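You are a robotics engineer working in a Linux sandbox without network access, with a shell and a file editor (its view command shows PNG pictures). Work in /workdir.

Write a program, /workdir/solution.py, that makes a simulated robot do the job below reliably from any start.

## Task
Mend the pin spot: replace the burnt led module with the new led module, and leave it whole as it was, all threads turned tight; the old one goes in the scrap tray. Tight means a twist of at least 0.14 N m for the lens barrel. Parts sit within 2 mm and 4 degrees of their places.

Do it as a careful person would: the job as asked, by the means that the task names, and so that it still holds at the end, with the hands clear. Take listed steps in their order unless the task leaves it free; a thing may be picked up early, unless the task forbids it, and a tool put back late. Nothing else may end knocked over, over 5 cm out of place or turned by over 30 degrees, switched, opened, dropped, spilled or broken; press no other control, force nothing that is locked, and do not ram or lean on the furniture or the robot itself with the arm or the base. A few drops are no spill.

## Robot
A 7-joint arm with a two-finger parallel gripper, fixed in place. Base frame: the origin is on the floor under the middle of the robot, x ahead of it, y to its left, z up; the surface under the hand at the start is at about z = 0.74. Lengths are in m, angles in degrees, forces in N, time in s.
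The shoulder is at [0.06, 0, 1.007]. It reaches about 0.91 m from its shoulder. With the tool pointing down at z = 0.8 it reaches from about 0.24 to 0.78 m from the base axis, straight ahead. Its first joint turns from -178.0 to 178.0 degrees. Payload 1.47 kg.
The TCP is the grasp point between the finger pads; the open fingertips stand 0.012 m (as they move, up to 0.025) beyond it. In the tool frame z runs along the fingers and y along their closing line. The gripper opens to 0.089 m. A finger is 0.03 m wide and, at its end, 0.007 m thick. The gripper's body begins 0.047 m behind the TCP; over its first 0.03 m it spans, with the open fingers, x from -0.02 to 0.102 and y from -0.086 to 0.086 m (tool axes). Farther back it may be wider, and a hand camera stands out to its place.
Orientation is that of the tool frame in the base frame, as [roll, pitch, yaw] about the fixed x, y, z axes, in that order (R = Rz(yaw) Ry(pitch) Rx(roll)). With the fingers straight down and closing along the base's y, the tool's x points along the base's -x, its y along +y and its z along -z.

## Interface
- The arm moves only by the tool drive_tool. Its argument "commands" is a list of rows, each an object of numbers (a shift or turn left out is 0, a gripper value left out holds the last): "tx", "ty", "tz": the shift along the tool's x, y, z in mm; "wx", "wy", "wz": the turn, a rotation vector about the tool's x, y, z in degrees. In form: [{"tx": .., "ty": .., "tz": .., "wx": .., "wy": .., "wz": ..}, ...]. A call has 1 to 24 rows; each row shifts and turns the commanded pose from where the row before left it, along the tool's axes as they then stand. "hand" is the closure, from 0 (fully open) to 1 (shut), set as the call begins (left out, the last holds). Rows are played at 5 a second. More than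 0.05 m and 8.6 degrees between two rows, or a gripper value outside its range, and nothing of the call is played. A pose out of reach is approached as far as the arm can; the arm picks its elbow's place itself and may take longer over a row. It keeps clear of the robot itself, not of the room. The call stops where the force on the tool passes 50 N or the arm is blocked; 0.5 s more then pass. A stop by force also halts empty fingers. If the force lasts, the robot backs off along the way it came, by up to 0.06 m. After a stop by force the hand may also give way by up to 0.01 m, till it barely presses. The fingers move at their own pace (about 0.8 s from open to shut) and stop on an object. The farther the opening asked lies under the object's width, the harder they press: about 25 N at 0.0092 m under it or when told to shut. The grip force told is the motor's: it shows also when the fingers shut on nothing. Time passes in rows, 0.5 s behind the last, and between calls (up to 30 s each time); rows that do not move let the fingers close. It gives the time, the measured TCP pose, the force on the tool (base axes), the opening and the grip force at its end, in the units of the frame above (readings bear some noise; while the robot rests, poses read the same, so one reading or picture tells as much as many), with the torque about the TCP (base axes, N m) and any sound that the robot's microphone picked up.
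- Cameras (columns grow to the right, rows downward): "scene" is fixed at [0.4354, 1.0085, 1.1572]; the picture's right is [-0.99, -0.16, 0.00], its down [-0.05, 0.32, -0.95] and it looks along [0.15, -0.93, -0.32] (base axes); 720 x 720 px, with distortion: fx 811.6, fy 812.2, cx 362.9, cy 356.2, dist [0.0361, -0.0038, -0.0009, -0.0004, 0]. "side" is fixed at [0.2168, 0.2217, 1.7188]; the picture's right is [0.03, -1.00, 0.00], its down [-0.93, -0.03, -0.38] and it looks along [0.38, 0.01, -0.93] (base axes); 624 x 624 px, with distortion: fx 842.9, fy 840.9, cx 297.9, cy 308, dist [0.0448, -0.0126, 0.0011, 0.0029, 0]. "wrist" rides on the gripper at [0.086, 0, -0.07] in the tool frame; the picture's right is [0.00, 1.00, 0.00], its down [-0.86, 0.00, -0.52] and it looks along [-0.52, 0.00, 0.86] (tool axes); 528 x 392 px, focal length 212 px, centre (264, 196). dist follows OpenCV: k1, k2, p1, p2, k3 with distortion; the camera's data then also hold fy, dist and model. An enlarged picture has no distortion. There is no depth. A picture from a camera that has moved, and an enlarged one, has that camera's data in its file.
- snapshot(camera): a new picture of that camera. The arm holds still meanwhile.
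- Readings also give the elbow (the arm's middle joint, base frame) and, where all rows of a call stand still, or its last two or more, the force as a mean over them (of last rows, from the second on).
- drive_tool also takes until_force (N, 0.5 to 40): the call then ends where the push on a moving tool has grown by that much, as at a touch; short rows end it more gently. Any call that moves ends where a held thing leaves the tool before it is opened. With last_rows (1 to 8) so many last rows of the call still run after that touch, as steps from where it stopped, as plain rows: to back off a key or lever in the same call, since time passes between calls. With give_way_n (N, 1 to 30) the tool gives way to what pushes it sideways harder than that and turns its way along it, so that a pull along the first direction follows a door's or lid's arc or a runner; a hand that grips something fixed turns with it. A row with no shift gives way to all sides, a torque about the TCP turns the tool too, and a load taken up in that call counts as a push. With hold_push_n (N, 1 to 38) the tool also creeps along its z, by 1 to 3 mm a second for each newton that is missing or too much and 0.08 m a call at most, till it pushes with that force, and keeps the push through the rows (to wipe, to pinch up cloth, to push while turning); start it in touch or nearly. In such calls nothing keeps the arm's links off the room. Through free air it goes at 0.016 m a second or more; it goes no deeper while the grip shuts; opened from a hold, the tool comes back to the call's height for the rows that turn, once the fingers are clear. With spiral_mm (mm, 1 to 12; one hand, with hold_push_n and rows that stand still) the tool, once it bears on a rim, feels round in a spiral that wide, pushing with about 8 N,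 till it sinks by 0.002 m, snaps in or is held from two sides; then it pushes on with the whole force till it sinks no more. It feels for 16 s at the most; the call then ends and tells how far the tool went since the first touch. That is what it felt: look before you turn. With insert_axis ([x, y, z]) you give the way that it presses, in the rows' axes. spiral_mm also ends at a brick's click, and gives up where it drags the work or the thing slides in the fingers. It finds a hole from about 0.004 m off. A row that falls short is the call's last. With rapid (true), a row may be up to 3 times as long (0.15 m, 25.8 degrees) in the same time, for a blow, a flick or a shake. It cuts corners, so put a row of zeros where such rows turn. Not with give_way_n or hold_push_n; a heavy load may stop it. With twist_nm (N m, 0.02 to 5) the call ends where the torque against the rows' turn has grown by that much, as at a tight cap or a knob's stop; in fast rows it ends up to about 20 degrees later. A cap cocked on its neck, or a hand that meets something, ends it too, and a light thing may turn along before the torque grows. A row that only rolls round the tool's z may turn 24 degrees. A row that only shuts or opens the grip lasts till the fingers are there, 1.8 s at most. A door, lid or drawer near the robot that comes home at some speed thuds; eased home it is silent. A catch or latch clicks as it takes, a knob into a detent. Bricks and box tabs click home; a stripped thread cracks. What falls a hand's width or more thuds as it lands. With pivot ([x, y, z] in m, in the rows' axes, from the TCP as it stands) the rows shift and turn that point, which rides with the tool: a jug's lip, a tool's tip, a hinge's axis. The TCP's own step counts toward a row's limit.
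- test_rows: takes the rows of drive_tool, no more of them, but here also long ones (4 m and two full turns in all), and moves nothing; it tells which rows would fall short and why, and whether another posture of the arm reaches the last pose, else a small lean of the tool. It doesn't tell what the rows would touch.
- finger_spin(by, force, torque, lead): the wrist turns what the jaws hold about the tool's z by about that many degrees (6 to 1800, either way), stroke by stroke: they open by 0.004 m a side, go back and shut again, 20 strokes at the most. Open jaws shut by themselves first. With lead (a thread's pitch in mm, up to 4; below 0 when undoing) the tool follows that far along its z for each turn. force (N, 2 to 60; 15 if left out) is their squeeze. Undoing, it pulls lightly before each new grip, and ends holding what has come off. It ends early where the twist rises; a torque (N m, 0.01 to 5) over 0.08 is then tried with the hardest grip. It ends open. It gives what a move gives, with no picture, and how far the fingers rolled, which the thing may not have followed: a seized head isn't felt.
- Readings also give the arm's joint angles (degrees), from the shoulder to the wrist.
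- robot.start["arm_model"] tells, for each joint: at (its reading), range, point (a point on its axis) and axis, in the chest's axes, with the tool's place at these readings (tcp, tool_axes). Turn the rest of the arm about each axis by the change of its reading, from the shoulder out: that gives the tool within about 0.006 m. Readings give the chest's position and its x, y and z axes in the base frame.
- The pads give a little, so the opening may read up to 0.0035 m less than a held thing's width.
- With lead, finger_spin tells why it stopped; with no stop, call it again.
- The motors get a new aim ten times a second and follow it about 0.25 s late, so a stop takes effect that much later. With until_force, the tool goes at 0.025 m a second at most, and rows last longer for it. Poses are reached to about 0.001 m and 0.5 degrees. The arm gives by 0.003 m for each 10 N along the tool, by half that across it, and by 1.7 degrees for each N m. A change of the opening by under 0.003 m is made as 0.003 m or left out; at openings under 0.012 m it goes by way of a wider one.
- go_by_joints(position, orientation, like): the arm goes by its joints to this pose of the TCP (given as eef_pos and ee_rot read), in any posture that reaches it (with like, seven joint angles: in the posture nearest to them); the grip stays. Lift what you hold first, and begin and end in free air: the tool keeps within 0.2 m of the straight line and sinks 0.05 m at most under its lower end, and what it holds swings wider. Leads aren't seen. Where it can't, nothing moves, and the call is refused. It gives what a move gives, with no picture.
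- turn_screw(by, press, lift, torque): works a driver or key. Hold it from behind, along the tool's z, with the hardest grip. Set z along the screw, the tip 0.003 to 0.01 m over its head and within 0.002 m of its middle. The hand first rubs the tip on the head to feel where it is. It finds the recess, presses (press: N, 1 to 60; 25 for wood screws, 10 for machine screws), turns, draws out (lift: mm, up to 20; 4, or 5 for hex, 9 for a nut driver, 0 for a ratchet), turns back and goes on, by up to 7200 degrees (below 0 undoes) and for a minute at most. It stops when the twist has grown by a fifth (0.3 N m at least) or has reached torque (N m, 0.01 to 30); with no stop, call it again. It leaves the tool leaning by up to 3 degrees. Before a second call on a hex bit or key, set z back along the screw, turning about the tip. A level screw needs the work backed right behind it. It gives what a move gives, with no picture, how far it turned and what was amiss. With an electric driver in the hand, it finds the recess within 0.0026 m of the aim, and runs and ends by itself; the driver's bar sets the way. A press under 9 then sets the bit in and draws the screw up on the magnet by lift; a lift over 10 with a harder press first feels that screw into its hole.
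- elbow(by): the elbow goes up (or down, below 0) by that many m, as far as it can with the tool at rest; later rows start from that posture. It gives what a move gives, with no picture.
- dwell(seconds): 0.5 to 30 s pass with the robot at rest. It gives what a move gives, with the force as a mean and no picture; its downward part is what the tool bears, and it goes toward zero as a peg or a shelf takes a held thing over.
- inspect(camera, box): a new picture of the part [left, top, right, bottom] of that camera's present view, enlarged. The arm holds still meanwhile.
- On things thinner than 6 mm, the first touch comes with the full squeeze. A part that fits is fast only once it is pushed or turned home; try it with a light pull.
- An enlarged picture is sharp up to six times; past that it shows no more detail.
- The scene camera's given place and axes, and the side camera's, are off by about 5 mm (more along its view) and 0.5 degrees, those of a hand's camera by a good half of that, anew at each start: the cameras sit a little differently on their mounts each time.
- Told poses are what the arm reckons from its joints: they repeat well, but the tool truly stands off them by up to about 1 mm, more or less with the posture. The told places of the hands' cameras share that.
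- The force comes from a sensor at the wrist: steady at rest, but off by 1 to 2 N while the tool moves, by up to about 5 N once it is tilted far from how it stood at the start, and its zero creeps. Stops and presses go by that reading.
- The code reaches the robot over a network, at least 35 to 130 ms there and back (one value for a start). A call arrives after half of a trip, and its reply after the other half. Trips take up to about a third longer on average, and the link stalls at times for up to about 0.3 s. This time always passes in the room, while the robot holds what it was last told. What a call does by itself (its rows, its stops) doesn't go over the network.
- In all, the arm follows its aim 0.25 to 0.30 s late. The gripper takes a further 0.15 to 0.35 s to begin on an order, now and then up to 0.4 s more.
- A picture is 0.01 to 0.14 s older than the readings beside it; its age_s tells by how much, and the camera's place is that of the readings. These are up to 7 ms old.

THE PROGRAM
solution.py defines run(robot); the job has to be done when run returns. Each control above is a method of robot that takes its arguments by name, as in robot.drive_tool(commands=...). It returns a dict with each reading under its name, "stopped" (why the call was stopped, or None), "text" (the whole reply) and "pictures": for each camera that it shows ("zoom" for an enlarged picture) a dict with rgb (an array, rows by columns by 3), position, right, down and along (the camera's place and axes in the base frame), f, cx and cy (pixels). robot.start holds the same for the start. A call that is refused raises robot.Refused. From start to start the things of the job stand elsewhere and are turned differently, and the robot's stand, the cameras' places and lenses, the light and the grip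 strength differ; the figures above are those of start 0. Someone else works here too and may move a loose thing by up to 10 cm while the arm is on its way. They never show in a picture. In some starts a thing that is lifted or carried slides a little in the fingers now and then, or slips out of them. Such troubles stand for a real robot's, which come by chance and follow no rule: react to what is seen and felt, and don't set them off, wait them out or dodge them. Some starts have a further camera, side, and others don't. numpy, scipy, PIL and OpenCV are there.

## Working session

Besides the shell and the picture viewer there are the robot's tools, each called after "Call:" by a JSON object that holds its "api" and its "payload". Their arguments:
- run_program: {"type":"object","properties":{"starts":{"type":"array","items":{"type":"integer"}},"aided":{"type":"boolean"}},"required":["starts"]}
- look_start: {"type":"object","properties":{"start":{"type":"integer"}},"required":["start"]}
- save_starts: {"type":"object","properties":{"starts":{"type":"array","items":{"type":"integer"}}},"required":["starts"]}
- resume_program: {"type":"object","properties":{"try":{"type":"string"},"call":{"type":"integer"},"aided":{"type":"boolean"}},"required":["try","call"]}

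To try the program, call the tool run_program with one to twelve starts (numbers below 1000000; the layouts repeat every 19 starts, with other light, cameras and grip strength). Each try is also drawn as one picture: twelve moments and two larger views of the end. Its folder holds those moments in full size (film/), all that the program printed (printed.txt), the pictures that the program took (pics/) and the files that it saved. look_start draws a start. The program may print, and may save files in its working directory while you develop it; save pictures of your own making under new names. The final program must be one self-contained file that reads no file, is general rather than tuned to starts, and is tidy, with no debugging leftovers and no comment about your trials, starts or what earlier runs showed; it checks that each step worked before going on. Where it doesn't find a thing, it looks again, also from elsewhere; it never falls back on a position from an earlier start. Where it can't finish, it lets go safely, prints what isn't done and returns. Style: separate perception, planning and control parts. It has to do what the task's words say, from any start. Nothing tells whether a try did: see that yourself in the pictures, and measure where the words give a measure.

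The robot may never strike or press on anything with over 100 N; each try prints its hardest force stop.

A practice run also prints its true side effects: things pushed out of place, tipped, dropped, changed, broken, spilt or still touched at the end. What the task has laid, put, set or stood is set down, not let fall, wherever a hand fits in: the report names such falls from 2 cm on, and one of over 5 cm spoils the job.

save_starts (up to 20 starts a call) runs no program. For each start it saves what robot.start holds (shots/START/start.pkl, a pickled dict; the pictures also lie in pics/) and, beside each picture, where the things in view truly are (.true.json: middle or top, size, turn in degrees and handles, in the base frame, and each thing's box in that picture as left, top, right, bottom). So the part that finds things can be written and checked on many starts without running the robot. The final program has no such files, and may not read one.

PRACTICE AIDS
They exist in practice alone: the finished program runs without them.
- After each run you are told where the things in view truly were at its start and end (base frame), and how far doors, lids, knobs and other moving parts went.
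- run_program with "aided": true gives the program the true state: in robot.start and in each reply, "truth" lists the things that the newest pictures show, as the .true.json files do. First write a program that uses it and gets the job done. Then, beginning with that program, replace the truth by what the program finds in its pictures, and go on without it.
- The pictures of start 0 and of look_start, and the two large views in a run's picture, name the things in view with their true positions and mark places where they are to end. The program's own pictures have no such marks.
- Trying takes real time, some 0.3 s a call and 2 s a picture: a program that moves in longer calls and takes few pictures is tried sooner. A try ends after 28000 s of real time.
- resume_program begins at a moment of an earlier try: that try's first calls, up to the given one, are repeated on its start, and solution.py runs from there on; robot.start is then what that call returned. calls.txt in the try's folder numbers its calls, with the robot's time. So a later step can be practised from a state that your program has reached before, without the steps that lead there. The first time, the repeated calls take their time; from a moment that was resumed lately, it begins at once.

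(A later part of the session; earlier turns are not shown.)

```bash
cd /workdir; wc -l dev/sol.py; cat dev/build.sh; sed -n 1,420p dev/sol.py
```

```text
1552 dev/sol.py
#!/bin/bash
cd /workdir; cat dev/sol.py $@ > solution.py; python -c "import ast;ast.parse(open('solution.py').read())"
"""Mend the pin spot: swap its burnt led module for the new one and close it up again.

Perception finds the things in pictures of the wrist camera, planning picks grasps, free
spots and paths over a height map, control drives the arm, and Job puts the steps together.
Lengths are in m and angles in degrees unless a comment says otherwise.
"""
from dataclasses import dataclass

import cv2
import numpy as np
from scipy.optimize import least_squares
from scipy.spatial.transform import Rotation


class Setback(Exception):
    """A step went wrong in a way that a fresh look and another try may put right."""


class Failure(Exception):
    """The job cannot go on."""


# ======================================================================================
# Geometry
# ======================================================================================

UP = np.array([0.0, 0.0, 1.0])


def unit(vectors):
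    return vectors / np.linalg.norm(vectors, axis=-1, keepdims=True)


def wrap(angle):
    return (angle + 180) % 360 - 180


def turn(x=0.0, y=0.0, z=0.0):
    """The matrix of a rotation vector."""
    return Rotation.from_rotvec([x, y, z], degrees=True).as_matrix()


def turn_vector(axes):
    return Rotation.from_matrix(axes).as_rotvec(degrees=True)


def circle(radius, height, count):
    angle = np.linspace(0, 2 * np.pi, count, endpoint=False)
    return np.c_[radius * np.cos(angle), radius * np.sin(angle), np.full(count, height)]


def rectangle(size, height):
    corners = np.array([[-1, -1], [1, -1], [1, 1], [-1, 1]]) * np.array(size) / 2
    return np.c_[corners, np.full(4, height)]


def lattice(xs, ys, zs):
    return np.stack(np.meshgrid(xs, ys, zs, indexing="ij"), axis=-1).reshape(-1, 3)


class Pose:
    """A frame: its origin and its axes as columns."""

    def __init__(self, point, axes=np.eye(3)):
        self.point = np.array(point, float)
        self.axes = axes

    def __matmul__(self, other):
        return Pose(self.carry(other.point), self.axes @ other.axes)

    def inverse(self):
        return Pose(-self.point @ self.axes, self.axes.T)

    def carry(self, points):
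        return self.point + points @ self.axes.T

    def local(self, points):
        return (points - self.point) @ self.axes

    def shifted(self, step):
        return Pose(self.point + step, self.axes)

    def raised(self, height):
        return self.shifted(height * UP)

    @property
    def axis(self):
        return self.axes[:, 2]

    @property
    def tilt(self):
        return np.degrees(np.arccos(np.clip(self.axis[2], -1, 1)))


def apart(first, second):
    """The level distance between two points."""
    return np.linalg.norm(first[:2] - second[:2])


# ======================================================================================
# The things of the job
# ======================================================================================

class Shape:
    """A body of revolution about z, given in mm as (radius, height) corners.

    profiles outline its section, rings are the circles that show as edges, and walls
    (radius, from, to) are the cylinders whose flanks show against the background.
    """

    CELL = 0.25

    def __init__(self, profiles, rings, walls):
        self.profiles = [np.array(profile, float) for profile in profiles]
        self.rings = np.array(rings, float).reshape(-1, 2)
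        self.walls = np.array(walls, float).reshape(-1, 3)
        section = np.zeros((400, 600), np.uint8)
        for profile in self.profiles:
            cv2.fillPoly(section, [np.int32(profile[:, ::-1] / self.CELL + [10.5, 0.5])], 1)
        self.section = cv2.erode(section, np.ones((3, 3), np.uint8)) > 0
        self.hull = np.vstack([circle(r, h, 24) for r, h in np.vstack(self.profiles) / 1000])

    def with_on_top(self, other, height):
        """This shape with another one standing in it at that height."""
        rise = 1000 * height
        return Shape(self.profiles + [profile + [0, rise] for profile in other.profiles],
                     np.vstack([self.rings, other.rings + [0, rise]]),
                     np.vstack([self.walls, other.walls + [0, rise, rise]]))

    def visible(self, points, eye):
        steps = np.geomspace(0.0008, 0.07, 22)[:, None, None]
        cells = (points + steps * unit(eye - points)) * 1000 / self.CELL
        rows = np.clip(np.hypot(cells[..., 0], cells[..., 1]) + 0.5, 0, 399).astype(int)
        columns = np.clip(cells[..., 2] + 10.5, 0, 599).astype(int)
        return ~self.section[rows, columns].any(axis=0)

    def edges(self, eye, gap):
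        """Points on the edges that are seen from eye, and the edges' directions there."""
        points = [circle(r, h, int(2 * np.pi * r / gap)) for r, h in self.rings / 1000]
        directions = [unit(np.cross(UP, ring)) for ring in points]
        distance, heading = np.hypot(*eye[:2]), np.arctan2(eye[1], eye[0])
        for radius, low, high in self.walls / 1000:
            if distance > 1.3 * radius:
                angles = heading + np.array([-1, 1]) * np.arccos(radius / distance)
                heights = np.arange(low + gap / 2, high, gap)
                for x, y in zip(radius * np.cos(angles), radius * np.sin(angles)):
                    points.append(lattice(x, y, heights))
                    directions.append(np.tile(UP, (len(heights), 1)))
        points, directions = np.vstack(points), np.vstack(directions)
        seen = self.visible(points, eye)
        return points[seen], directions[seen]


@dataclass(frozen=True, eq=False)
class Part:
    """A round part of the lamp. Its frame lies in the middle of its foot, z to its top."""

    name: str
    shape: Shape
    radius: float
    height: float
    wall: tuple         # the heights between which the fingers can hold it
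    grip: float         # the TCP's height over its foot in an upright grasp
    seat: float         # its foot's height over the table once it is put into the lamp
    entry: float        # how far over the seat its foot meets the part below
    off_axis: float = 0.002     # how far from the lamp's axis it may be seen when it is seated
    scorched: bool = False

    def middle(self, pose):
        return pose.carry(UP * self.height / 2)

    def resting(self, point, axes):
        """The part's pose with its middle over the point and its lowest edge level with it."""
        pose = Pose(point - axes[:, 2] * self.height / 2, axes)
        return pose.raised(point[2] - pose.carry(self.shape.hull)[:, 2].min())


MODULE_SHAPE = Shape(
    [[(0, 0), (17, 0), (18, 1), (18, 13), (17, 14), (0, 14)]],
    rings=[(17, 0), (18, 0.9), (18, 2.8), (18, 13.1), (17.05, 14.1), (8, 14.3)],
    walls=[(18, 1, 13)])
CUP_SHAPE = Shape(
    [[(18.5, 0), (22, 0), (22, 26), (18.9, 26), (18.7, 19.1), (8.7, 4), (18.5, 4)]],
    rings=[(22.05, -0.2), (18.4, 0.8), (18.4, 3.8), (8.8, 4), (18.6, 19.3), (18.9, 26.2), (22.1, 26)],
    walls=[(22.1, 0, 26)])
LENS_SHAPE = Shape(
    [[(0, 9), (16.5, 9), (16.5, 0), (17.8, 0), (17.8, 6), (22, 6), (22, 15.2), (16.6, 15.2), (0, 20)]],
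    rings=[(16.4, 0), (16.4, 7), (17.8, 6), (21.9, 6.1), (22, 15.2), (16.6, 15.1)],
    walls=[(17.8, 0, 6), (22, 6, 15)])
BARREL_SHAPE = Shape(
    [[(24, 0), (27, 0), (27, 54.5), (26, 55.7), (19.3, 55.7), (19.3, 49), (24, 49)]],
    rings=[(24, 0), (26.9, 0.5), (26.9, 54.7), (26, 55.7), (19.3, 55.7)],
    walls=[(27.15, 2, 54)])
BODY_SHAPE = Shape(
    [[(0, 0), (27, 0), (27, 50.2), (22, 50.2), (22, 58), (18.7, 58), (18.7, 54), (0, 54)]],
    rings=[(27.1, 50.3), (22.2, 58.2), (18.8, 58.4)],
    walls=[])

BURNT = Part("burnt led module", MODULE_SHAPE, 0.018, 0.014, (0.002, 0.013), 0.030, 0.054, 0.004,
             scorched=True)
NEW = Part("new led module", MODULE_SHAPE, 0.018, 0.014, (0.002, 0.013), 0.030, 0.054, 0.004)
CUP = Part("reflector cup", CUP_SHAPE, 0.022, 0.026, (0.0, 0.026), 0.029, 0.064, 0.004)
LENS = Part("mounted lens", LENS_SHAPE, 0.022, 0.020, (0.006, 0.015), 0.0305, 0.084, 0.006,
            off_axis=0.0015)
BARREL = Part("lens barrel", BARREL_SHAPE, 0.027, 0.056, (0.015, 0.054), 0.040, 0.057, 0.047)

TIGHT_SEAT = 0.051      # the barrel's foot over the table when it is screwed home
TIGHT_TWIST = 0.14      # N m
THREAD_LEAD = 0.002
PLATE_SIZE, PLATE_HEIGHT = (0.13, 0.13), 0.008
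TRAY_SIZE, TRAY_HEIGHT, TRAY_FLOOR = (0.12, 0.09), 0.025, 0.004


# ======================================================================================
# Perception
# ======================================================================================

NOMINAL_MOUNT = Pose([0.086, 0, -0.0705], turn(y=-31.13) @ turn(z=90))


def sample(image, pixels):
    pixels = np.atleast_2d(pixels.astype(np.float32))
    pixels = pixels if pixels.ndim == 3 else pixels[None]
    return cv2.remap(image, pixels[..., 0], pixels[..., 1], cv2.INTER_LINEAR)


def warmth(colours, table_colour):
    """How much redder than the blue table the colours are: about 0.5 for grey, 1 for brown."""
    ratio = np.log(colours / table_colour)
    return ratio[..., 0] - ratio[..., 2]


def doubled_angles(vectors):
    """The vectors with their angles doubled and lengths squared: opposite ones come out alike."""
    a, b = vectors[..., 0], vectors[..., 1]
    return np.stack([a * a - b * b, 2 * a * b], axis=-1).astype(np.float32)


class View:
    """A picture of the wrist camera, with its geometry and its edges."""

    def __init__(self, picture, tool, mount):
        self.tool, self.camera = tool, tool @ mount
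        self.focal, self.centre = picture["f"], np.array([picture["cx"], picture["cy"]])
        self.rgb = cv2.GaussianBlur(np.asarray(picture["rgb"], np.float32), (0, 0), 0.6) + 3
        self.size = np.array(self.rgb.shape[1::-1])
        tone = cv2.GaussianBlur(np.sqrt(self.rgb), (0, 0), 0.8)
        self.dx = cv2.Sobel(tone, cv2.CV_32F, 1, 0) / 8
        self.dy = cv2.Sobel(tone, cv2.CV_32F, 0, 1) / 8
        power = (self.dx ** 2 + self.dy ** 2).sum(axis=2)
        self.grain = max(0.03, float(np.sqrt(np.percentile(power, 40))))
        doubled = doubled_angles(np.stack([self.dx, self.dy], axis=-1)).sum(axis=2)
        self.edge_field = doubled / (power + (3 * self.grain) ** 2)[..., None]

    def project(self, points):
        local = self.camera.local(points)
        return self.centre + self.focal * local[..., :2] / np.maximum(local[..., 2:], 1e-3)

    def point_at(self, pixel, height):
        ray = self.camera.axes @ np.r_[(pixel - self.centre) / self.focal, 1]
        return self.camera.point + ray * (height - self.camera.point[2]) / ray[2]

    def contains(self, pixels):
        return ((pixels > 3) & (pixels < self.size - 4)).all(axis=-1)

    def read(self, mask, points):
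        """Whether each of the points is seen on the mask."""
        return sample(mask.astype(np.float32), self.project(points)) > 0.5

    def table_mask(self, table_colour):
        brightness = np.log(self.rgb / table_colour).mean(axis=2)
        return (warmth(self.rgb, table_colour) < 0.21) & (brightness > -0.75) & (brightness < 0.45)

    def tray_mask(self):
        return self.rgb[..., 0] > 1.45 * self.rgb[..., 1:].max(axis=2)

    def outline(self, shape, pose, gap=0.002):
        """The shape's edge points in view: in its own frame, as pixels, and their normals."""
        points, directions = shape.edges(pose.local(self.camera.point), gap)
        pixels = self.project(pose.carry(points))
        along = unit(self.project(pose.carry(points + 1e-4 * directions)) - pixels)
        spacing = 0.7 * gap * self.focal / np.linalg.norm(pose.point - self.camera.point)
        keep = np.unique(pixels // spacing @ [1, 1e4], return_index=True)[1]    # none twice over
        keep = keep[self.contains(pixels[keep])]
        return points[keep], pixels[keep], along[keep, ::-1] * [-1, 1]

    def agreement(self, pixels, normals):
        """1 at pixels on a clear edge with that normal, 0 off edges, -1 on edges square to it."""
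        return (sample(self.edge_field, pixels)[0] * doubled_angles(normals)).sum(axis=1)

    def nearest_edges(self, pixels, normals, reach):
        """The edge within reach along each normal, and how clear it is (0 to 1)."""
        offsets = np.arange(-reach - 1, reach + 1.01, 0.5)
        line = pixels[:, None] + offsets[:, None] * normals[:, None]
        dx, dy = sample(self.dx, line), sample(self.dy, line)
        nx, ny = normals[:, 0, None, None], normals[:, 1, None, None]
        across = np.linalg.norm(dx * nx + dy * ny, axis=2)
        along = np.linalg.norm(dy * nx - dx * ny, axis=2)[:, 1:-1]
        before, here, after = across[:, :-2], across[:, 1:-1], across[:, 2:]
        peak = (here >= before) & (here > after) & (here > 2 * along)
        nearness = np.exp(-0.5 * (offsets[1:-1] / reach) ** 2)
        best = np.arange(len(pixels)), (peak * nearness * here / (here + 4 * self.grain)).argmax(1)
        bend = np.maximum(2 * here[best] - before[best] - after[best], 1e-6)
        offset = offsets[1:-1][best[1]] + np.clip((after[best] - before[best]) / bend, -1, 1) / 4
        clarity = peak[best] * here[best] ** 2 / (here[best] ** 2 + (3 * self.grain) ** 2)
        return pixels + offset[:, None] * normals, clarity


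@dataclass
class Fit:
    pose: Pose
    quality: float = 0.0    # the share of the shape's edge points that the pictures bear out
    count: int = 0          # the number of those points in view

    def evidence(self, chance):
        """How many more edge points are borne out than would be by chance."""
        return (self.quality - chance) * self.count


def slide_onto_edges(view, shape, pose, reach):
    """Shifts the pose level, by up to reach, to where its outline meets the most edges."""
    points, pixels, normals = view.outline(shape, pose, gap=0.003)
    if len(points) < 20:
        return Fit(pose)
    middle = pose.carry(points.mean(axis=0))
    scale = view.focal / np.linalg.norm(middle - view.camera.point)
    stride = max(1, int(0.0006 * scale))
    span = stride * (int(reach * scale / stride) + 1)
    field = cv2.GaussianBlur(view.edge_field, (0, 0), 0.6 * stride)
    field = cv2.copyMakeBorder(field, span, span, span, span, cv2.BORDER_CONSTANT)
    votes = 0
    for (u, v), direction in zip(np.int32(pixels + 0.5), doubled_angles(normals)):
        votes = votes + field[v:v + 2 * span + 1:stride, u:u + 2 * span + 1:stride] @ direction
    row, column = np.unravel_index(votes.argmax(), votes.shape)
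    pixel = view.project(middle) + stride * np.array([column, row]) - span
    step = view.point_at(pixel, middle[2]) - middle
    return Fit(pose.shifted(step), votes.max() / len(points), len(points))


def settle_on_edges(views, shape, pose, freedoms):
    """Fits the first so many of x, y, z and the two tilts to the edges near the outline."""

    def moved(change):
        change = np.r_[change, np.zeros(5 - freedoms)]
        return Pose(pose.point + change[:3] / 1000, pose.axes @ turn(*change[3:]))

    def misfit(change):
        trial = moved(change)
        return np.concatenate([clarity * ((view.project(trial.carry(points)) - found) * normals).sum(1)
                               for view, points, normals, found, clarity in matches])

    for reach in (6, 4, 2.5, 2):
        matches = []
        for view in views:
            points, pixels, normals = view.outline(shape, pose)
            if len(points) < 20:
                return Fit(pose)
            matches.append((view, points, normals, *view.nearest_edges(pixels, normals, reach)))
        solution = least_squares(misfit, np.zeros(freedoms), loss="cauchy", f_scale=reach / 4,
                                 max_nfev=8)
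        pose = moved(solution.x)
    clarity = np.concatenate([match[-1] for match in matches])
    closeness = clarity * (np.abs(solution.fun) <= 1.2 * clarity)
    agreement = np.concatenate([view.agreement(view.project(pose.carry(points)), normals)
                                for view, points, normals, *_ in matches])
    return Fit(pose, float(np.mean([closeness, agreement])), len(clarity))


def fit_shape(views, shape, guesses, reach, freedoms=5, keep=4):
    """The best fit of the shape to the views, starting within reach of the guesses."""
    fits = []
    for view in views:
        rough = [slide_onto_edges(view, shape, guess, reach) for guess in guesses]
        for start in sorted(rough, key=lambda fit: -fit.evidence(0.2))[:keep]:
            fit = settle_on_edges([view], shape, start.pose, freedoms)
            fits.append(fit if len(views) == 1 else settle_on_edges(views, shape, fit.pose, freedoms))
    return max(fits, key=lambda fit: fit.evidence(0.45))


def looks_scorched(views, part, pose, table_colour):
    """Whether the part's wall and rim are brown."""
    points = np.vstack([circle(part.radius, np.mean(part.wall), 24),
                        circle(0.9 * part.radius, part.wall[1] + 0.0013, 24)])
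    colours = []
    for view in views:
        seen = part.shape.visible(points, pose.local(view.camera.point))
        colours.append(sample(view.rgb, view.project(pose.carry(points)))[0][seen])
    return warmth(np.median(np.vstack(colours), axis=0), table_colour) > 0.72


def find_part(views, part, guesses, reach, table_colour, keep=4):
    """The part's pose, or None if the views do not show it near the guesses."""
    fit = fit_shape(views, part.shape, guesses, reach, keep=keep)
    if fit.quality > 0.62 and looks_scorched(views, part, fit.pose, table_colour) == part.scorched:
        return fit.pose
    return None


def find_lamp(view, stack, guess):
    """The foot of the lamp's axis, or None if the view does not show the whole stack in it."""
    shapes = [BODY_SHAPE]
    for part in stack:
        shapes.append(shapes[-1].with_on_top(part.shape, part.seat))
    fits = [fit_shape([view], shape, [Pose(guess)], 0.015, freedoms=2) for shape in shapes[-2:]]
    best = max(fits, key=lambda fit: fit.evidence(0.3))
    return best.pose.point if best is fits[-1] and best.quality > 0.33 else None


def all_attitudes():
    """Axes for a part that may lie any way up."""
    yield np.eye(3)
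    yield turn(y=180)
    for tilt, count in ((20, 8), (45, 12), (70, 16), (90, 24), (110, 16), (135, 12), (160, 8)):
        for heading in np.linspace(0, 360, count, endpoint=False):
            yield turn(z=heading) @ turn(y=tilt)


def calibrate_mount(views, barrel):
    """The camera's place on the hand and the barrel's pose, from views all round the barrel.
```

```bash
cd /workdir; sed -n 420,960p dev/sol.py
```

```text
    Gives None if the views do not agree.
    """
    top = UP * BARREL.height
    guesses = [barrel.raised(height) for height in np.arange(-0.008, 0.009, 0.002)]
    fits = [fit_shape([view], BARREL.shape, guesses, 0.015, freedoms=3) for view in views]
    sightings = [view.camera.local(fit.pose.carry(top)) for view, fit in zip(views, fits)]

    def unpack(values):
        return (NOMINAL_MOUNT @ Pose(values[:3] / 1000, turn(*values[3:6])),
                barrel.shifted(np.r_[values[6:], 0] / 1000))

    def misfit(values):
        mount, pose = unpack(values)
        errors = []
        for view, seen in zip(views, sightings):
            error = 1000 * ((view.tool @ mount).local(pose.carry(top)) - seen)
            errors.extend(error - 0.7 * (error @ unit(seen)) * unit(seen))  # depth is less sure
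        return np.r_[errors, values[:3] * 0.04, values[3:6] * 0.5]

    solution = least_squares(misfit, np.zeros(8))
    if min(fit.quality for fit in fits) < 0.45 or np.abs(solution.fun).max() > 0.8:
        return None
    return unpack(solution.x)


class Grid:
    """Maps of the table top: rows run along x, columns along y."""

    ORIGIN, CELL, SHAPE = np.array([0.1, -0.6]), 0.0025, (400, 560)

    @classmethod
    def points(cls, height):
        xs, ys = (start + cls.CELL * np.arange(n) for start, n in zip(cls.ORIGIN, cls.SHAPE))
        return lattice(xs, ys, height).reshape(*cls.SHAPE, 3)

    @classmethod
    def cells(cls, points):
        cells = np.int32(np.round((points[..., :2] - cls.ORIGIN) / cls.CELL))
        return np.clip(cells, 0, np.array(cls.SHAPE) - 1)

    @classmethod
    def read(cls, grid, points):
        cells = cls.cells(points)
        return grid[cells[..., 0], cells[..., 1]]

    @classmethod
    def cover(cls, points):
        """The cells under the points' convex hull."""
        mask = np.zeros(cls.SHAPE, np.uint8)
        cv2.fillConvexPoly(mask, cv2.convexHull(cls.cells(points)[:, ::-1].copy()), 1)
        return mask > 0

    @classmethod
    def depth(cls, mask):
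        """How far inside the mask each cell lies."""
        return cv2.distanceTransform(mask.astype(np.uint8), cv2.DIST_L2, 5) * cls.CELL

    @classmethod
    def opened(cls, mask, radius):
        """The mask without whatever is too narrow for a disc of that radius."""
        return cls.depth(cls.depth(mask) <= radius) <= radius + cls.CELL


def find_rectangle(inside, outside, size, table):
    """The pose of a rectangle of inside cells bordered by outside cells, or None."""
    maps = [mask[::2, ::2].astype(np.float32) for mask in (inside, outside)]
    steps = 2 * Grid.CELL * np.arange(-24, 25)
    offsets = lattice(steps, steps, 0).reshape(len(steps), len(steps), 3)
    best, pose = 1.3, None
    for heading in np.arange(0, 180, 3):
        beyond = (np.abs(offsets @ turn(z=heading))[..., :2] - np.array(size) / 2).max(axis=2)
        kernels = beyond < 0, (beyond > 0) & (beyond < 0.015)
        score = sum(cv2.filter2D(cells, -1, np.float32(kernel / kernel.sum()))
                    for cells, kernel in zip(maps, kernels))
        if score.max() > best:
            cell = np.array(np.unravel_index(score.argmax(), score.shape))
            best = score.max()
            pose = Pose(np.r_[Grid.ORIGIN + 2 * Grid.CELL * cell, table], turn(z=heading))
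    return pose


class Scene:
    """What is known of the table and the things on it."""

    def __init__(self, table):
        self.table = table
        self.table_colour = None
        self.lamp = None
        self.tray = None
        self.parts = {}         # the poses of the parts whose places are known
        self.clutter = np.zeros(Grid.SHAPE, bool)       # neither bare table nor a known thing
        self.unseen = np.ones(Grid.SHAPE, bool)

    def seat(self, part):
        return Pose(self.lamp.point).raised(part.seat)

    def stack(self):
        """The parts that stand in the lamp, from the bottom up."""
        inside = [part for part, pose in self.parts.items()
                  if apart(pose.point, self.lamp.point) < 0.015 and pose.tilt < 20]
        return sorted(inside, key=lambda part: part.middle(self.seat(part))[2])

    def admits(self, part, pose):
        """Whether the part can be there: neither sunk into the lamp nor inside another part."""
        if part is BARREL:      # it is hollow and goes over all of them
            return True
        middle = part.middle(pose)
        sunk = part.middle(self.seat(part))[2] - middle[2] > 0.004
        return not (sunk and apart(middle, self.lamp.point) < 0.015) and all(
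            np.linalg.norm(other.middle(place) - middle) > 0.008 for other, place in self.parts.items())

    def move_lamp(self, point):
        step = (point - self.lamp.point) * [1, 1, 0]
        for part in self.stack():
            self.parts[part] = self.parts[part].shifted(step)
        self.lamp = self.lamp.shifted(step)

    def solids(self, without=None):
        """The corner points of each known convex thing."""
        yield self.lamp.carry(np.vstack([rectangle(PLATE_SIZE, h) for h in (0, PLATE_HEIGHT)]))
        yield self.lamp.carry(np.vstack([circle(0.041, h, 24) for h in (0, TIGHT_SEAT)]))
        yield self.lamp.carry(circle(0.022, NEW.seat + NEW.entry, 24))
        yield self.tray.carry(np.vstack([rectangle(TRAY_SIZE, h) for h in (0, TRAY_HEIGHT)]))
        for part, pose in self.parts.items():
            if part is not without:
                yield pose.carry(part.shape.hull)

    def update(self, views):
        """Takes in overview pictures. Tells whether they show the lamp and the tray."""
        ground, rim = Grid.points(self.table), Grid.points(self.table + 0.7 * TRAY_HEIGHT)
        if self.table_colour is None:
            near = lattice(np.arange(0.35, 0.7, 0.01), np.arange(-0.3, 0.5, 0.01), self.table)
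            self.table_colour = np.median(sample(views[0].rgb, views[0].project(near))[0], axis=0)
        bare = np.any([view.read(view.table_mask(self.table_colour), ground) for view in views], 0)
        red = np.any([view.read(view.tray_mask(), rim) for view in views], axis=0) & ~bare
        lamp = find_rectangle(~bare & ~red, bare | red, PLATE_SIZE, self.table)
        tray = find_rectangle(red, ~red, TRAY_SIZE, self.table)
        if lamp is None or tray is None:
            return False
        self.tray = tray
        if self.lamp is None:
            self.lamp = lamp
            self.parts = {part: self.seat(part) for part in (BURNT, CUP, LENS)}
            self.parts[BARREL] = Pose(lamp.point).raised(TIGHT_SEAT)
        elif apart(lamp.point, self.lamp.point) > 0.012:
            self.move_lamp(lamp.point)
        self.lamp = Pose(self.lamp.point, lamp.axes)
        self.parts = {part: pose for part, pose in self.parts.items()
                      if bare[Grid.cover(pose.carry(part.shape.hull))].mean() < 0.6}
        beyond = [~view.contains(view.project(ground)) for view in views]
        explained = np.all([view.read(self.silhouettes(view), ground) | cells
                            for view, cells in zip(views, beyond)], axis=0)
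        self.unseen = np.all(beyond, axis=0)
        self.clutter = Grid.opened(~bare & ~explained, 0.004)
        return True

    def silhouettes(self, view):
        mask = np.zeros(view.rgb.shape[:2], np.uint8)
        for corners in self.solids():
            cv2.fillConvexPoly(mask, cv2.convexHull(np.int32(view.project(corners) + 0.5)), 1)
        return cv2.dilate(mask, np.ones((7, 7), np.uint8))

    def wide_clutter(self):
        return self.clutter & Grid.opened(self.clutter, 0.04)

    def note(self, part, pose):
        """Records where a part is; the clutter round it was the part itself."""
        self.parts[part] = pose
        distance = np.linalg.norm((Grid.points(0) - part.middle(pose))[..., :2], axis=2)
        self.clutter &= distance > np.where(self.wide_clutter(), part.radius, 0.06)

    def strays(self):
        """Where unknown things of a part's size lie: the free-standing ones, and the others."""
        wide = self.wide_clutter()
        count, labels = cv2.connectedComponents((self.clutter & ~wide).astype(np.uint8))
        border = Grid.depth(~wide & ~self.unseen) < 0.01
        points, free, attached = Grid.points(self.table), [], []
        for blob in sorted((labels == label for label in range(1, count)), key=np.sum, reverse=True):
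            if 2e-4 < blob.sum() * Grid.CELL ** 2 < 80e-4:
                (attached if border[blob].any() else free).append(points[blob].mean(axis=0))
        return free, attached


# ======================================================================================
# Planning
# ======================================================================================

SHOULDER = np.array([0.06, 0.0, 1.007])
MOST_STRETCH = 0.64
FULL_OPENING = 0.089
SPINS = np.arange(-160, 161, 10)    # the tool's yaw from the arm's heading, within the wrist's range
HOME_YAW = 135
FRONT_EDGE = 0.3                    # what is not table nearer than this is the floor before it
STEEP = 62                          # the pitch of a grasp from which a part gets a quarter turn
PITCH_RANGE = (-33, 63)             # above 0 the camera goes up, below 0 toward the table


def heading(point):
    return np.degrees(np.arctan2(point[1] - SHOULDER[1], point[0] - SHOULDER[0]))


def outward(point):
    return turn(z=heading(point))[:, 0]


def tool_axes(yaw, pitch=0.0):
    return turn(z=yaw) @ turn(x=180) @ turn(y=pitch)


def pointing_down(point, spin):
    return Pose(point, tool_axes(heading(point) + spin))


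HOME = pointing_down((0.45, 0.0, 1.11), 160)
OVERVIEWS = [HOME, pointing_down((0.57, 0.24, 1.09), 150)]
MORE_OVERVIEWS = [pointing_down((0.4, 0.42, 1.08), 140), pointing_down((0.36, 0.1, 1.1), 20),
                  pointing_down((0.42, -0.25, 1.08), 150), pointing_down((0.64, 0.0, 1.08), 160)]


def yaw_of(tool):
    """The tool's yaw, counted so that turning between two of them suits the wrist."""
    yaw = np.degrees(np.arctan2(tool.axes[0, 1], -tool.axes[1, 1]))
    return heading(tool.point) + wrap(yaw - heading(tool.point))


def spin_of(tool):
    return yaw_of(tool) - heading(tool.point)


def is_steep(tool):
    return tool.tilt < 135


def wrist_of(tool):
    """Where the arm's wrist stands for this pose of the tool."""
    ahead = outward(tool.point)
    return tool.point - 0.247 * tool.axis - 0.076 * unit(ahead - (ahead @ tool.axis) * tool.axis)


def stretch(tool):
    return np.linalg.norm(wrist_of(tool) - SHOULDER)


def reachable(tool):
    """Whether the arm gets there; for a steep tool, with the forearm well over the table."""
    spin = abs(spin_of(tool))
    if is_steep(tool):
        return 0.42 < apart(tool.point, SHOULDER) < 0.59 and spin < 22
    return 0.23 < stretch(tool) < MOST_STRETCH and spin < 173


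def posture(tool):
    """Rough joint angles for the tool pose, with the elbow up and the wrist not turned over."""
    elbow, wrist = (135, -30) if is_steep(tool) else (100, 90)
    return [heading(tool.point), 0, 0, elbow, 0, wrist, -spin_of(tool)]


def fingertip(opening):
    """How far the fingertips stand beyond the TCP."""
    return np.interp(opening, [0.02, 0.036, 0.044, 0.054, 0.07, 0.089],
                     [0.025, 0.0243, 0.0234, 0.022, 0.0185, 0.012])


def hand_points(opening):
    """Points on the fingers, the gripper's body, the camera and the wrist, in the tool frame."""
    points = []
    for back, thickness in ((0, 0.007), (0.016, 0.015), (0.03, 0.028), (0.05, 0.04)):
        across = opening / 2 + np.linspace(0, thickness, 4)
        points.append(lattice(np.linspace(-0.015, 0.015, 5), np.r_[across, -across],
                              fingertip(opening) - back))
    points.append(lattice(np.linspace(-0.02, 0.02, 5), np.linspace(-0.086, 0.086, 19), -0.047))
    points.append(lattice(np.linspace(0.02, 0.105, 9), np.linspace(-0.05, 0.05, 11), [-0.047, -0.09]))
    points += [circle(0.047, height, 24) for height in (-0.077, -0.11, -0.15, -0.2, -0.25)]
    return np.vstack(points)


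def blend(start, goal, share):
    """The tool pose that share of the way from start to goal."""
    yaws = np.array([yaw_of(start), yaw_of(goal)])
    leans = np.array([turn_vector(tool_axes(yaw).T @ pose.axes) for yaw, pose in zip(yaws, (start, goal))])
    weights = np.array([1 - share, share])
    return Pose(weights @ [start.point, goal.point], tool_axes(weights @ yaws) @ turn(*weights @ leans))


def pad_place(part, pose, axes, later):
    """The TCP at which the pads hold most of the part's wall, or None if they hold too little.

    The fingertips keep off what the part rests on, and off the table that it will rest on
    once it is turned by later about the closing line.
    """
    middle = Pose(part.middle(pose), axes)
    wall = middle.local(pose.carry(lattice(0, 0, np.linspace(*part.wall, 20))))
    hull = middle.local(pose.carry(part.shape.hull))
    tips = lattice(np.arange(-0.03, 0.03, 0.001), 0, np.arange(-0.02, 0.022, 0.001))
    for up in (axes[2], (axes @ turn(y=later))[2]):
        tips = tips[tips @ up - 0.015 * abs(up[0]) > (hull @ up).min() + 0.0025]
    offsets = wall - tips[:, None]
    held = ((np.abs(offsets[..., 0]) < 0.014) & (offsets[..., 2] < 0) & (offsets[..., 2] > -0.03)).mean(1)
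    if not len(tips) or held.max() < 0.2:
        return None
    best = np.argmax(held - 10 * np.linalg.norm(tips - [0, 0, 0.012], axis=1))
    return middle.carry(tips[best] - fingertip(2 * part.radius) * UP)


def resting_pitches(axis):
    """(tilt, tool pitch) for each way in which a part held with this axis can be set down.

    The axis is in the tool frame. Upright comes first and upside down last.
    """
    angle = np.degrees(np.arctan2(axis[0], -axis[2]))
    options = [(abs(tilt), wrap(angle - tilt)) for tilt in (0, -90, 90, 180)]
    return [option for option in options if PITCH_RANGE[0] <= option[1] <= PITCH_RANGE[1]]


class Planner:
    """Grasps, free spots and paths over a height map of the scene."""

    def __init__(self, scene, without=None):
        self.scene = scene
        # Small unknown things may be as tall as the barrel; wide ones lean back like a tent.
        tent = Grid.depth(~scene.wide_clutter()) < 0.04
        heights = np.where(tent, np.minimum(2.75 * Grid.depth(scene.clutter), 0.28), 0.06 * scene.clutter)
        hollow = Grid.cover(scene.tray.carry(rectangle(np.array(TRAY_SIZE) - 0.012, 0)))
        for corners in scene.solids(without):
            top = corners[:, 2].max() - scene.table
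            solid = Grid.cover(corners) * top
            if np.isclose(top, TRAY_HEIGHT):
                solid[hollow] = TRAY_FLOOR
            heights = np.maximum(heights, solid)
        self.room = Grid.depth((heights == 0) & ~scene.unseen)
        heights[Grid.points(0)[..., 0] < FRONT_EDGE] = 0
        self.close, self.wide = (cv2.dilate(np.float32(heights), np.ones((size, size), np.uint8))
                                 for size in (3, 9))

    def clearance(self, points, heights):
        return (points[:, 2] - self.scene.table - Grid.read(heights, points)).min()

    def cost(self, tool, opening, yaw):
        """Low for a tool pose that is roomy and near the wished yaw; infinite if it won't do."""
        housing = wrist_of(tool) + np.vstack([circle(0.02, -0.05, 8), circle(0.055, -0.025, 16)])
        points = np.vstack([tool.carry(hand_points(opening)), housing])
        if not reachable(tool) or self.clearance(points, self.close) < 0.001:
            return np.inf
        cramped = self.clearance(points, self.wide) < 0.001 or abs(spin_of(tool)) > 163
        return abs(yaw_of(tool) - yaw) + 150 * cramped + 300 * (not reachable(tool.raised(0.07)))

    def route(self, start, goal, body, margin):
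        """Poses from start to goal, or to over it, that keep the body margin over everything."""
        length = max(apart(start.point, goal.point), 0.003 * abs(yaw_of(goal) - yaw_of(start)),
                     0.003 * abs(goal.tilt - start.tilt))
        shares = np.linspace(0, 1, 3 * int(length / 0.03 + 1) + 1)

        def lift(pose):
            return max(0, margin - self.clearance(pose.carry(body), self.wide))

        def drawn_in(pose):
            while stretch(pose.raised(lift(pose))) > MOST_STRETCH and apart(pose.point, SHOULDER) > 0.5:
                pose = pose.shifted(-0.005 * outward(pose.point))
            return pose

        poses = [start] + [drawn_in(blend(start, goal, share)) for share in shares[1:-1]] + [goal]
        lifts = np.array([lift(pose) for pose in poses])
        slack = np.maximum(np.abs(shares[:, None] - shares) - shares[3], 0) * length
        eased = (lifts - slack).max(axis=1)
        return [pose.raised(lift) for pose, lift in zip(poses[::3], eased[::3])] + [goal.raised(lifts[-1])]

    def viewpoint(self, point, yaw):
        """A tool pose at the point, or as near it as the arm reaches, with room for the hand."""
        while not reachable(pointing_down(point + 0.03 * UP, 0)):
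            point = point + 0.01 * outward(point) * np.sign(0.45 - apart(point, SHOULDER))
        tools = [pointing_down(point, spin) for spin in SPINS]
        hand = hand_points(FULL_OPENING)
        return min(tools, key=lambda tool: abs(yaw_of(tool) - yaw)
                   + 5000 * max(0, 0.015 - self.clearance(tool.carry(hand), self.wide)))

    def grasp(self, part, pose, yaw):
        """The tool pose and opening for taking the part, or None if there is no room for it.

        A part that has tipped is taken so that it can be righted.
        """
        options = [(np.inf, None, None)]
        for axes, pitch in self.grasp_axes(pose):
            axis = pose.axis @ axes
            for tilt, later in resting_pitches(axis):
                point = (pose.carry(part.grip * UP) if -axis[2] > 0.999
                         else pad_place(part, pose, axes, later - pitch))
                if point is None:
                    continue
                for gap in (0.016, 0.007):
                    tool, opening = Pose(point, axes), 2 * part.radius + gap
                    cost = self.cost(tool, opening, yaw) + 100 * (gap < 0.01)
                    options.append((cost + 20 * tilt + 15 * abs(pitch), tool, opening))
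        cost, tool, opening = min(options, key=lambda option: option[0])
        return (tool, opening) if np.isfinite(cost) else None

    def drag(self, part, pose):
        """The tool pose for pressing on a part that is hemmed in, and the shift toward more room."""
        heights = pose.carry(part.shape.hull)[:, 2]
        level = heights.min() - self.scene.table
        top = np.r_[part.middle(pose)[:2], heights.max()]
        ways = circle(1, 0, 24)
        room = Grid.read(Grid.depth(self.close < level + 0.004), top + 0.03 * ways)
        way = ways[np.argmax(room - 0.006 * ways @ outward(top))]
        # A part on its side rolls back under the fingertips: they start behind it, lengthwise.
        tools = [Pose(top - 0.01 * way, tool_axes(heading(top) + spin, pitch)) @ Pose(-fingertip(0) * UP)
                 for spin in SPINS for pitch in (0, -15)]
        costs = [self.cost(tool, 0, HOME_YAW) - 20 * tool.tilt + 400 * abs(tool.axes[:, 1] @ way)
                 for tool in tools]
        if level > TRAY_HEIGHT or np.isinf(min(costs)):
            raise Setback(f"there is no room to grasp the {part.name}")
        return tools[np.argmin(costs)], 0.04 * way

    @staticmethod
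    def grasp_axes(pose):
        """Tool axes whose closing line is square to the part's axis, with their pitches."""
        if abs(pose.tilt - 90) > 60:
            lean = Rotation.align_vectors([pose.axis * np.sign(pose.axis[2])], [UP])[0].as_matrix()
            pitches = (0, -20, 20) if pose.tilt < 90 else (0, -20, 20, STEEP)
            return [(lean @ tool_axes(heading(pose.point) + spin, pitch), pitch)
                    for spin in (-170, *SPINS, 170) for pitch in pitches]
        along = np.degrees(np.arctan2(pose.axis[1], pose.axis[0]))
        return [(tool_axes(yaw, pitch), pitch) for yaw in (along, along + 180)
                for pitch in (0, -20, 20, 40, STEEP)]

    def placing(self, part, held, point, tilt, pitch, yaw):
        """(cost, tool pose) for setting the held part down on the point.

        A part that has to lie on its side gets its top toward the robot, ready to be righted.
        """
        options, opening = [(np.inf, None)], 2 * part.radius + 0.012
        for spin in SPINS:
            axes = tool_axes(heading(point) + spin, pitch)
            pose = part.resting(point, axes @ held.axes)
            if tilt != 90 or pose.axis @ outward(point) < -0.9:
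                tool = pose @ held.inverse()
                tips = tool.carry(hand_points(opening))[:, 2].min() - self.scene.table
                tool = tool.raised(np.clip(0.0015 - tips, 0, 0.008))
                options.append((self.cost(tool, opening, yaw), tool))
        return min(options, key=lambda option: option[0])

    def free_spot(self, part, held, near, yaw):
        """A bare spot near that point where the held part can be set down, and the tool pose."""
        spots = Grid.points(self.scene.table)[::6, ::6].reshape(-1, 3)
        distance = np.linalg.norm((spots - SHOULDER)[:, :2], axis=1)
        spots = spots[(Grid.read(self.room, spots) > 0.075) & (distance > 0.33) & (distance < 0.64)]
        spots = sorted(spots, key=lambda spot: apart(spot, near))[::3]
        for tilt, pitch in resting_pitches(held.axis):
            for spot in spots:
                if tilt == 0 or self.suits_righting(spot):
                    cost, tool = self.placing(part, held, spot, tilt, pitch, yaw)
                    if cost < 300:
                        return spot, tool
        raise Setback(f"there is no room to set the {part.name} down")

    def suits_righting(self, spot):
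        """Whether a part at the spot, or a little off it, can be taken with a steep grasp."""
        return all(self.cost(Pose(point, tool_axes(heading(spot), STEEP)), FULL_OPENING, heading(spot)) < 100
                   for point in spot + circle(0.02, 0.024, 4))

    def stroke(self, point):
        """The yaws between which the hand can turn freely at the barrel, lower one first."""
        hand = hand_points(2 * BARREL.radius + 0.012)
        for low, high in ((40, 160), (-160, -40), (70, 160), (-160, -70), (110, 160), (-160, -110)):
            tools = [pointing_down(point, spin) for spin in range(low, high + 1, 10)]
            if min(self.clearance(tool.carry(hand), self.close) for tool in tools) > 0.008:
                return heading(point) + low, heading(point) + high
        raise Setback("there is no room to turn the lens barrel")


# ======================================================================================
# Control
# ======================================================================================

class Slipped(Setback):
    """The held part left the fingers."""


class OutOfReach(Setback):
    """The arm does not get to a pose."""


class Arm:
    """Drives the tool through poses, works the fingers and takes pictures."""

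    def __init__(self, robot):
        self.robot = robot
        self.mount = NOMINAL_MOUNT
        self.wide_view = None
        self.stop = ""
        self.read(robot.start)
        self.aim = self.pose

    def read(self, reply):
        axes = Rotation.from_euler("xyz", reply["ee_rot"], degrees=True).as_matrix()
        self.pose = Pose(reply["eef_pos"], axes)
        self.force, self.torque = np.array(reply["ft_force"]), np.array(reply["ft_torque"])
        self.opening, self.squeeze = reply["gripper_width"], reply["gripper_force"]
        self.joints = reply["joint angles"]

    def cut_short(self, reply):
        """Takes in the reply to a move and tells whether the move ended early."""
        self.read(reply)
        self.stop = reply["stopped"] or ""
        if not (self.stop or "out of reach" in reply["text"]):
            return False
        self.aim = self.pose
        if "left the tool" in self.stop:
            raise Slipped("the part slipped out of the fingers")
        return True

    def swing(self, pose):
        """Goes to the pose by the joints, if it can, so that the wrist has room both ways."""
        angles = Rotation.from_matrix(pose.axes).as_euler("xyz", degrees=True)
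        try:
            self.cut_short(self.robot.go_by_joints(position=list(pose.point), orientation=list(angles),
                                                   like=posture(pose)))
        except self.robot.Refused:
            return
        self.aim = self.pose

    def raise_elbow(self):
        """Brings the elbow back up if it has drifted to the side, where the arm loses reach."""
        for _ in range(8):
            if abs(self.joints[2]) > 35:
                self.read(self.robot.elbow(by=0.2))

    def play(self, rows, **options):
        return self.cut_short(self.robot.drive_tool(commands=rows, **options))

    def drive(self, poses, step=0.04, sweep=8.0, pause=0, rest=0, **options):
        """Goes through the poses after pause still rows; tells whether it was cut short."""
        rows, last = [{"tz": 0.0}] * pause, self.aim
        for pose in poses:
            shift, twist = pose.point - last.point, turn_vector(last.axes.T @ pose.axes)
            count = int(np.ceil(max(np.linalg.norm(shift) / step, np.linalg.norm(twist) / sweep) - 1e-3))
            for index in range(count):
                row = np.r_[1000 * shift @ last.axes @ turn(*twist * index / count), twist] / count
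                rows.append(dict(zip(("tx", "ty", "tz", "wx", "wy", "wz"), row.tolist())))
            last = pose
        rows += [{"tz": 0.0}] * (rest if rows else 1)
```

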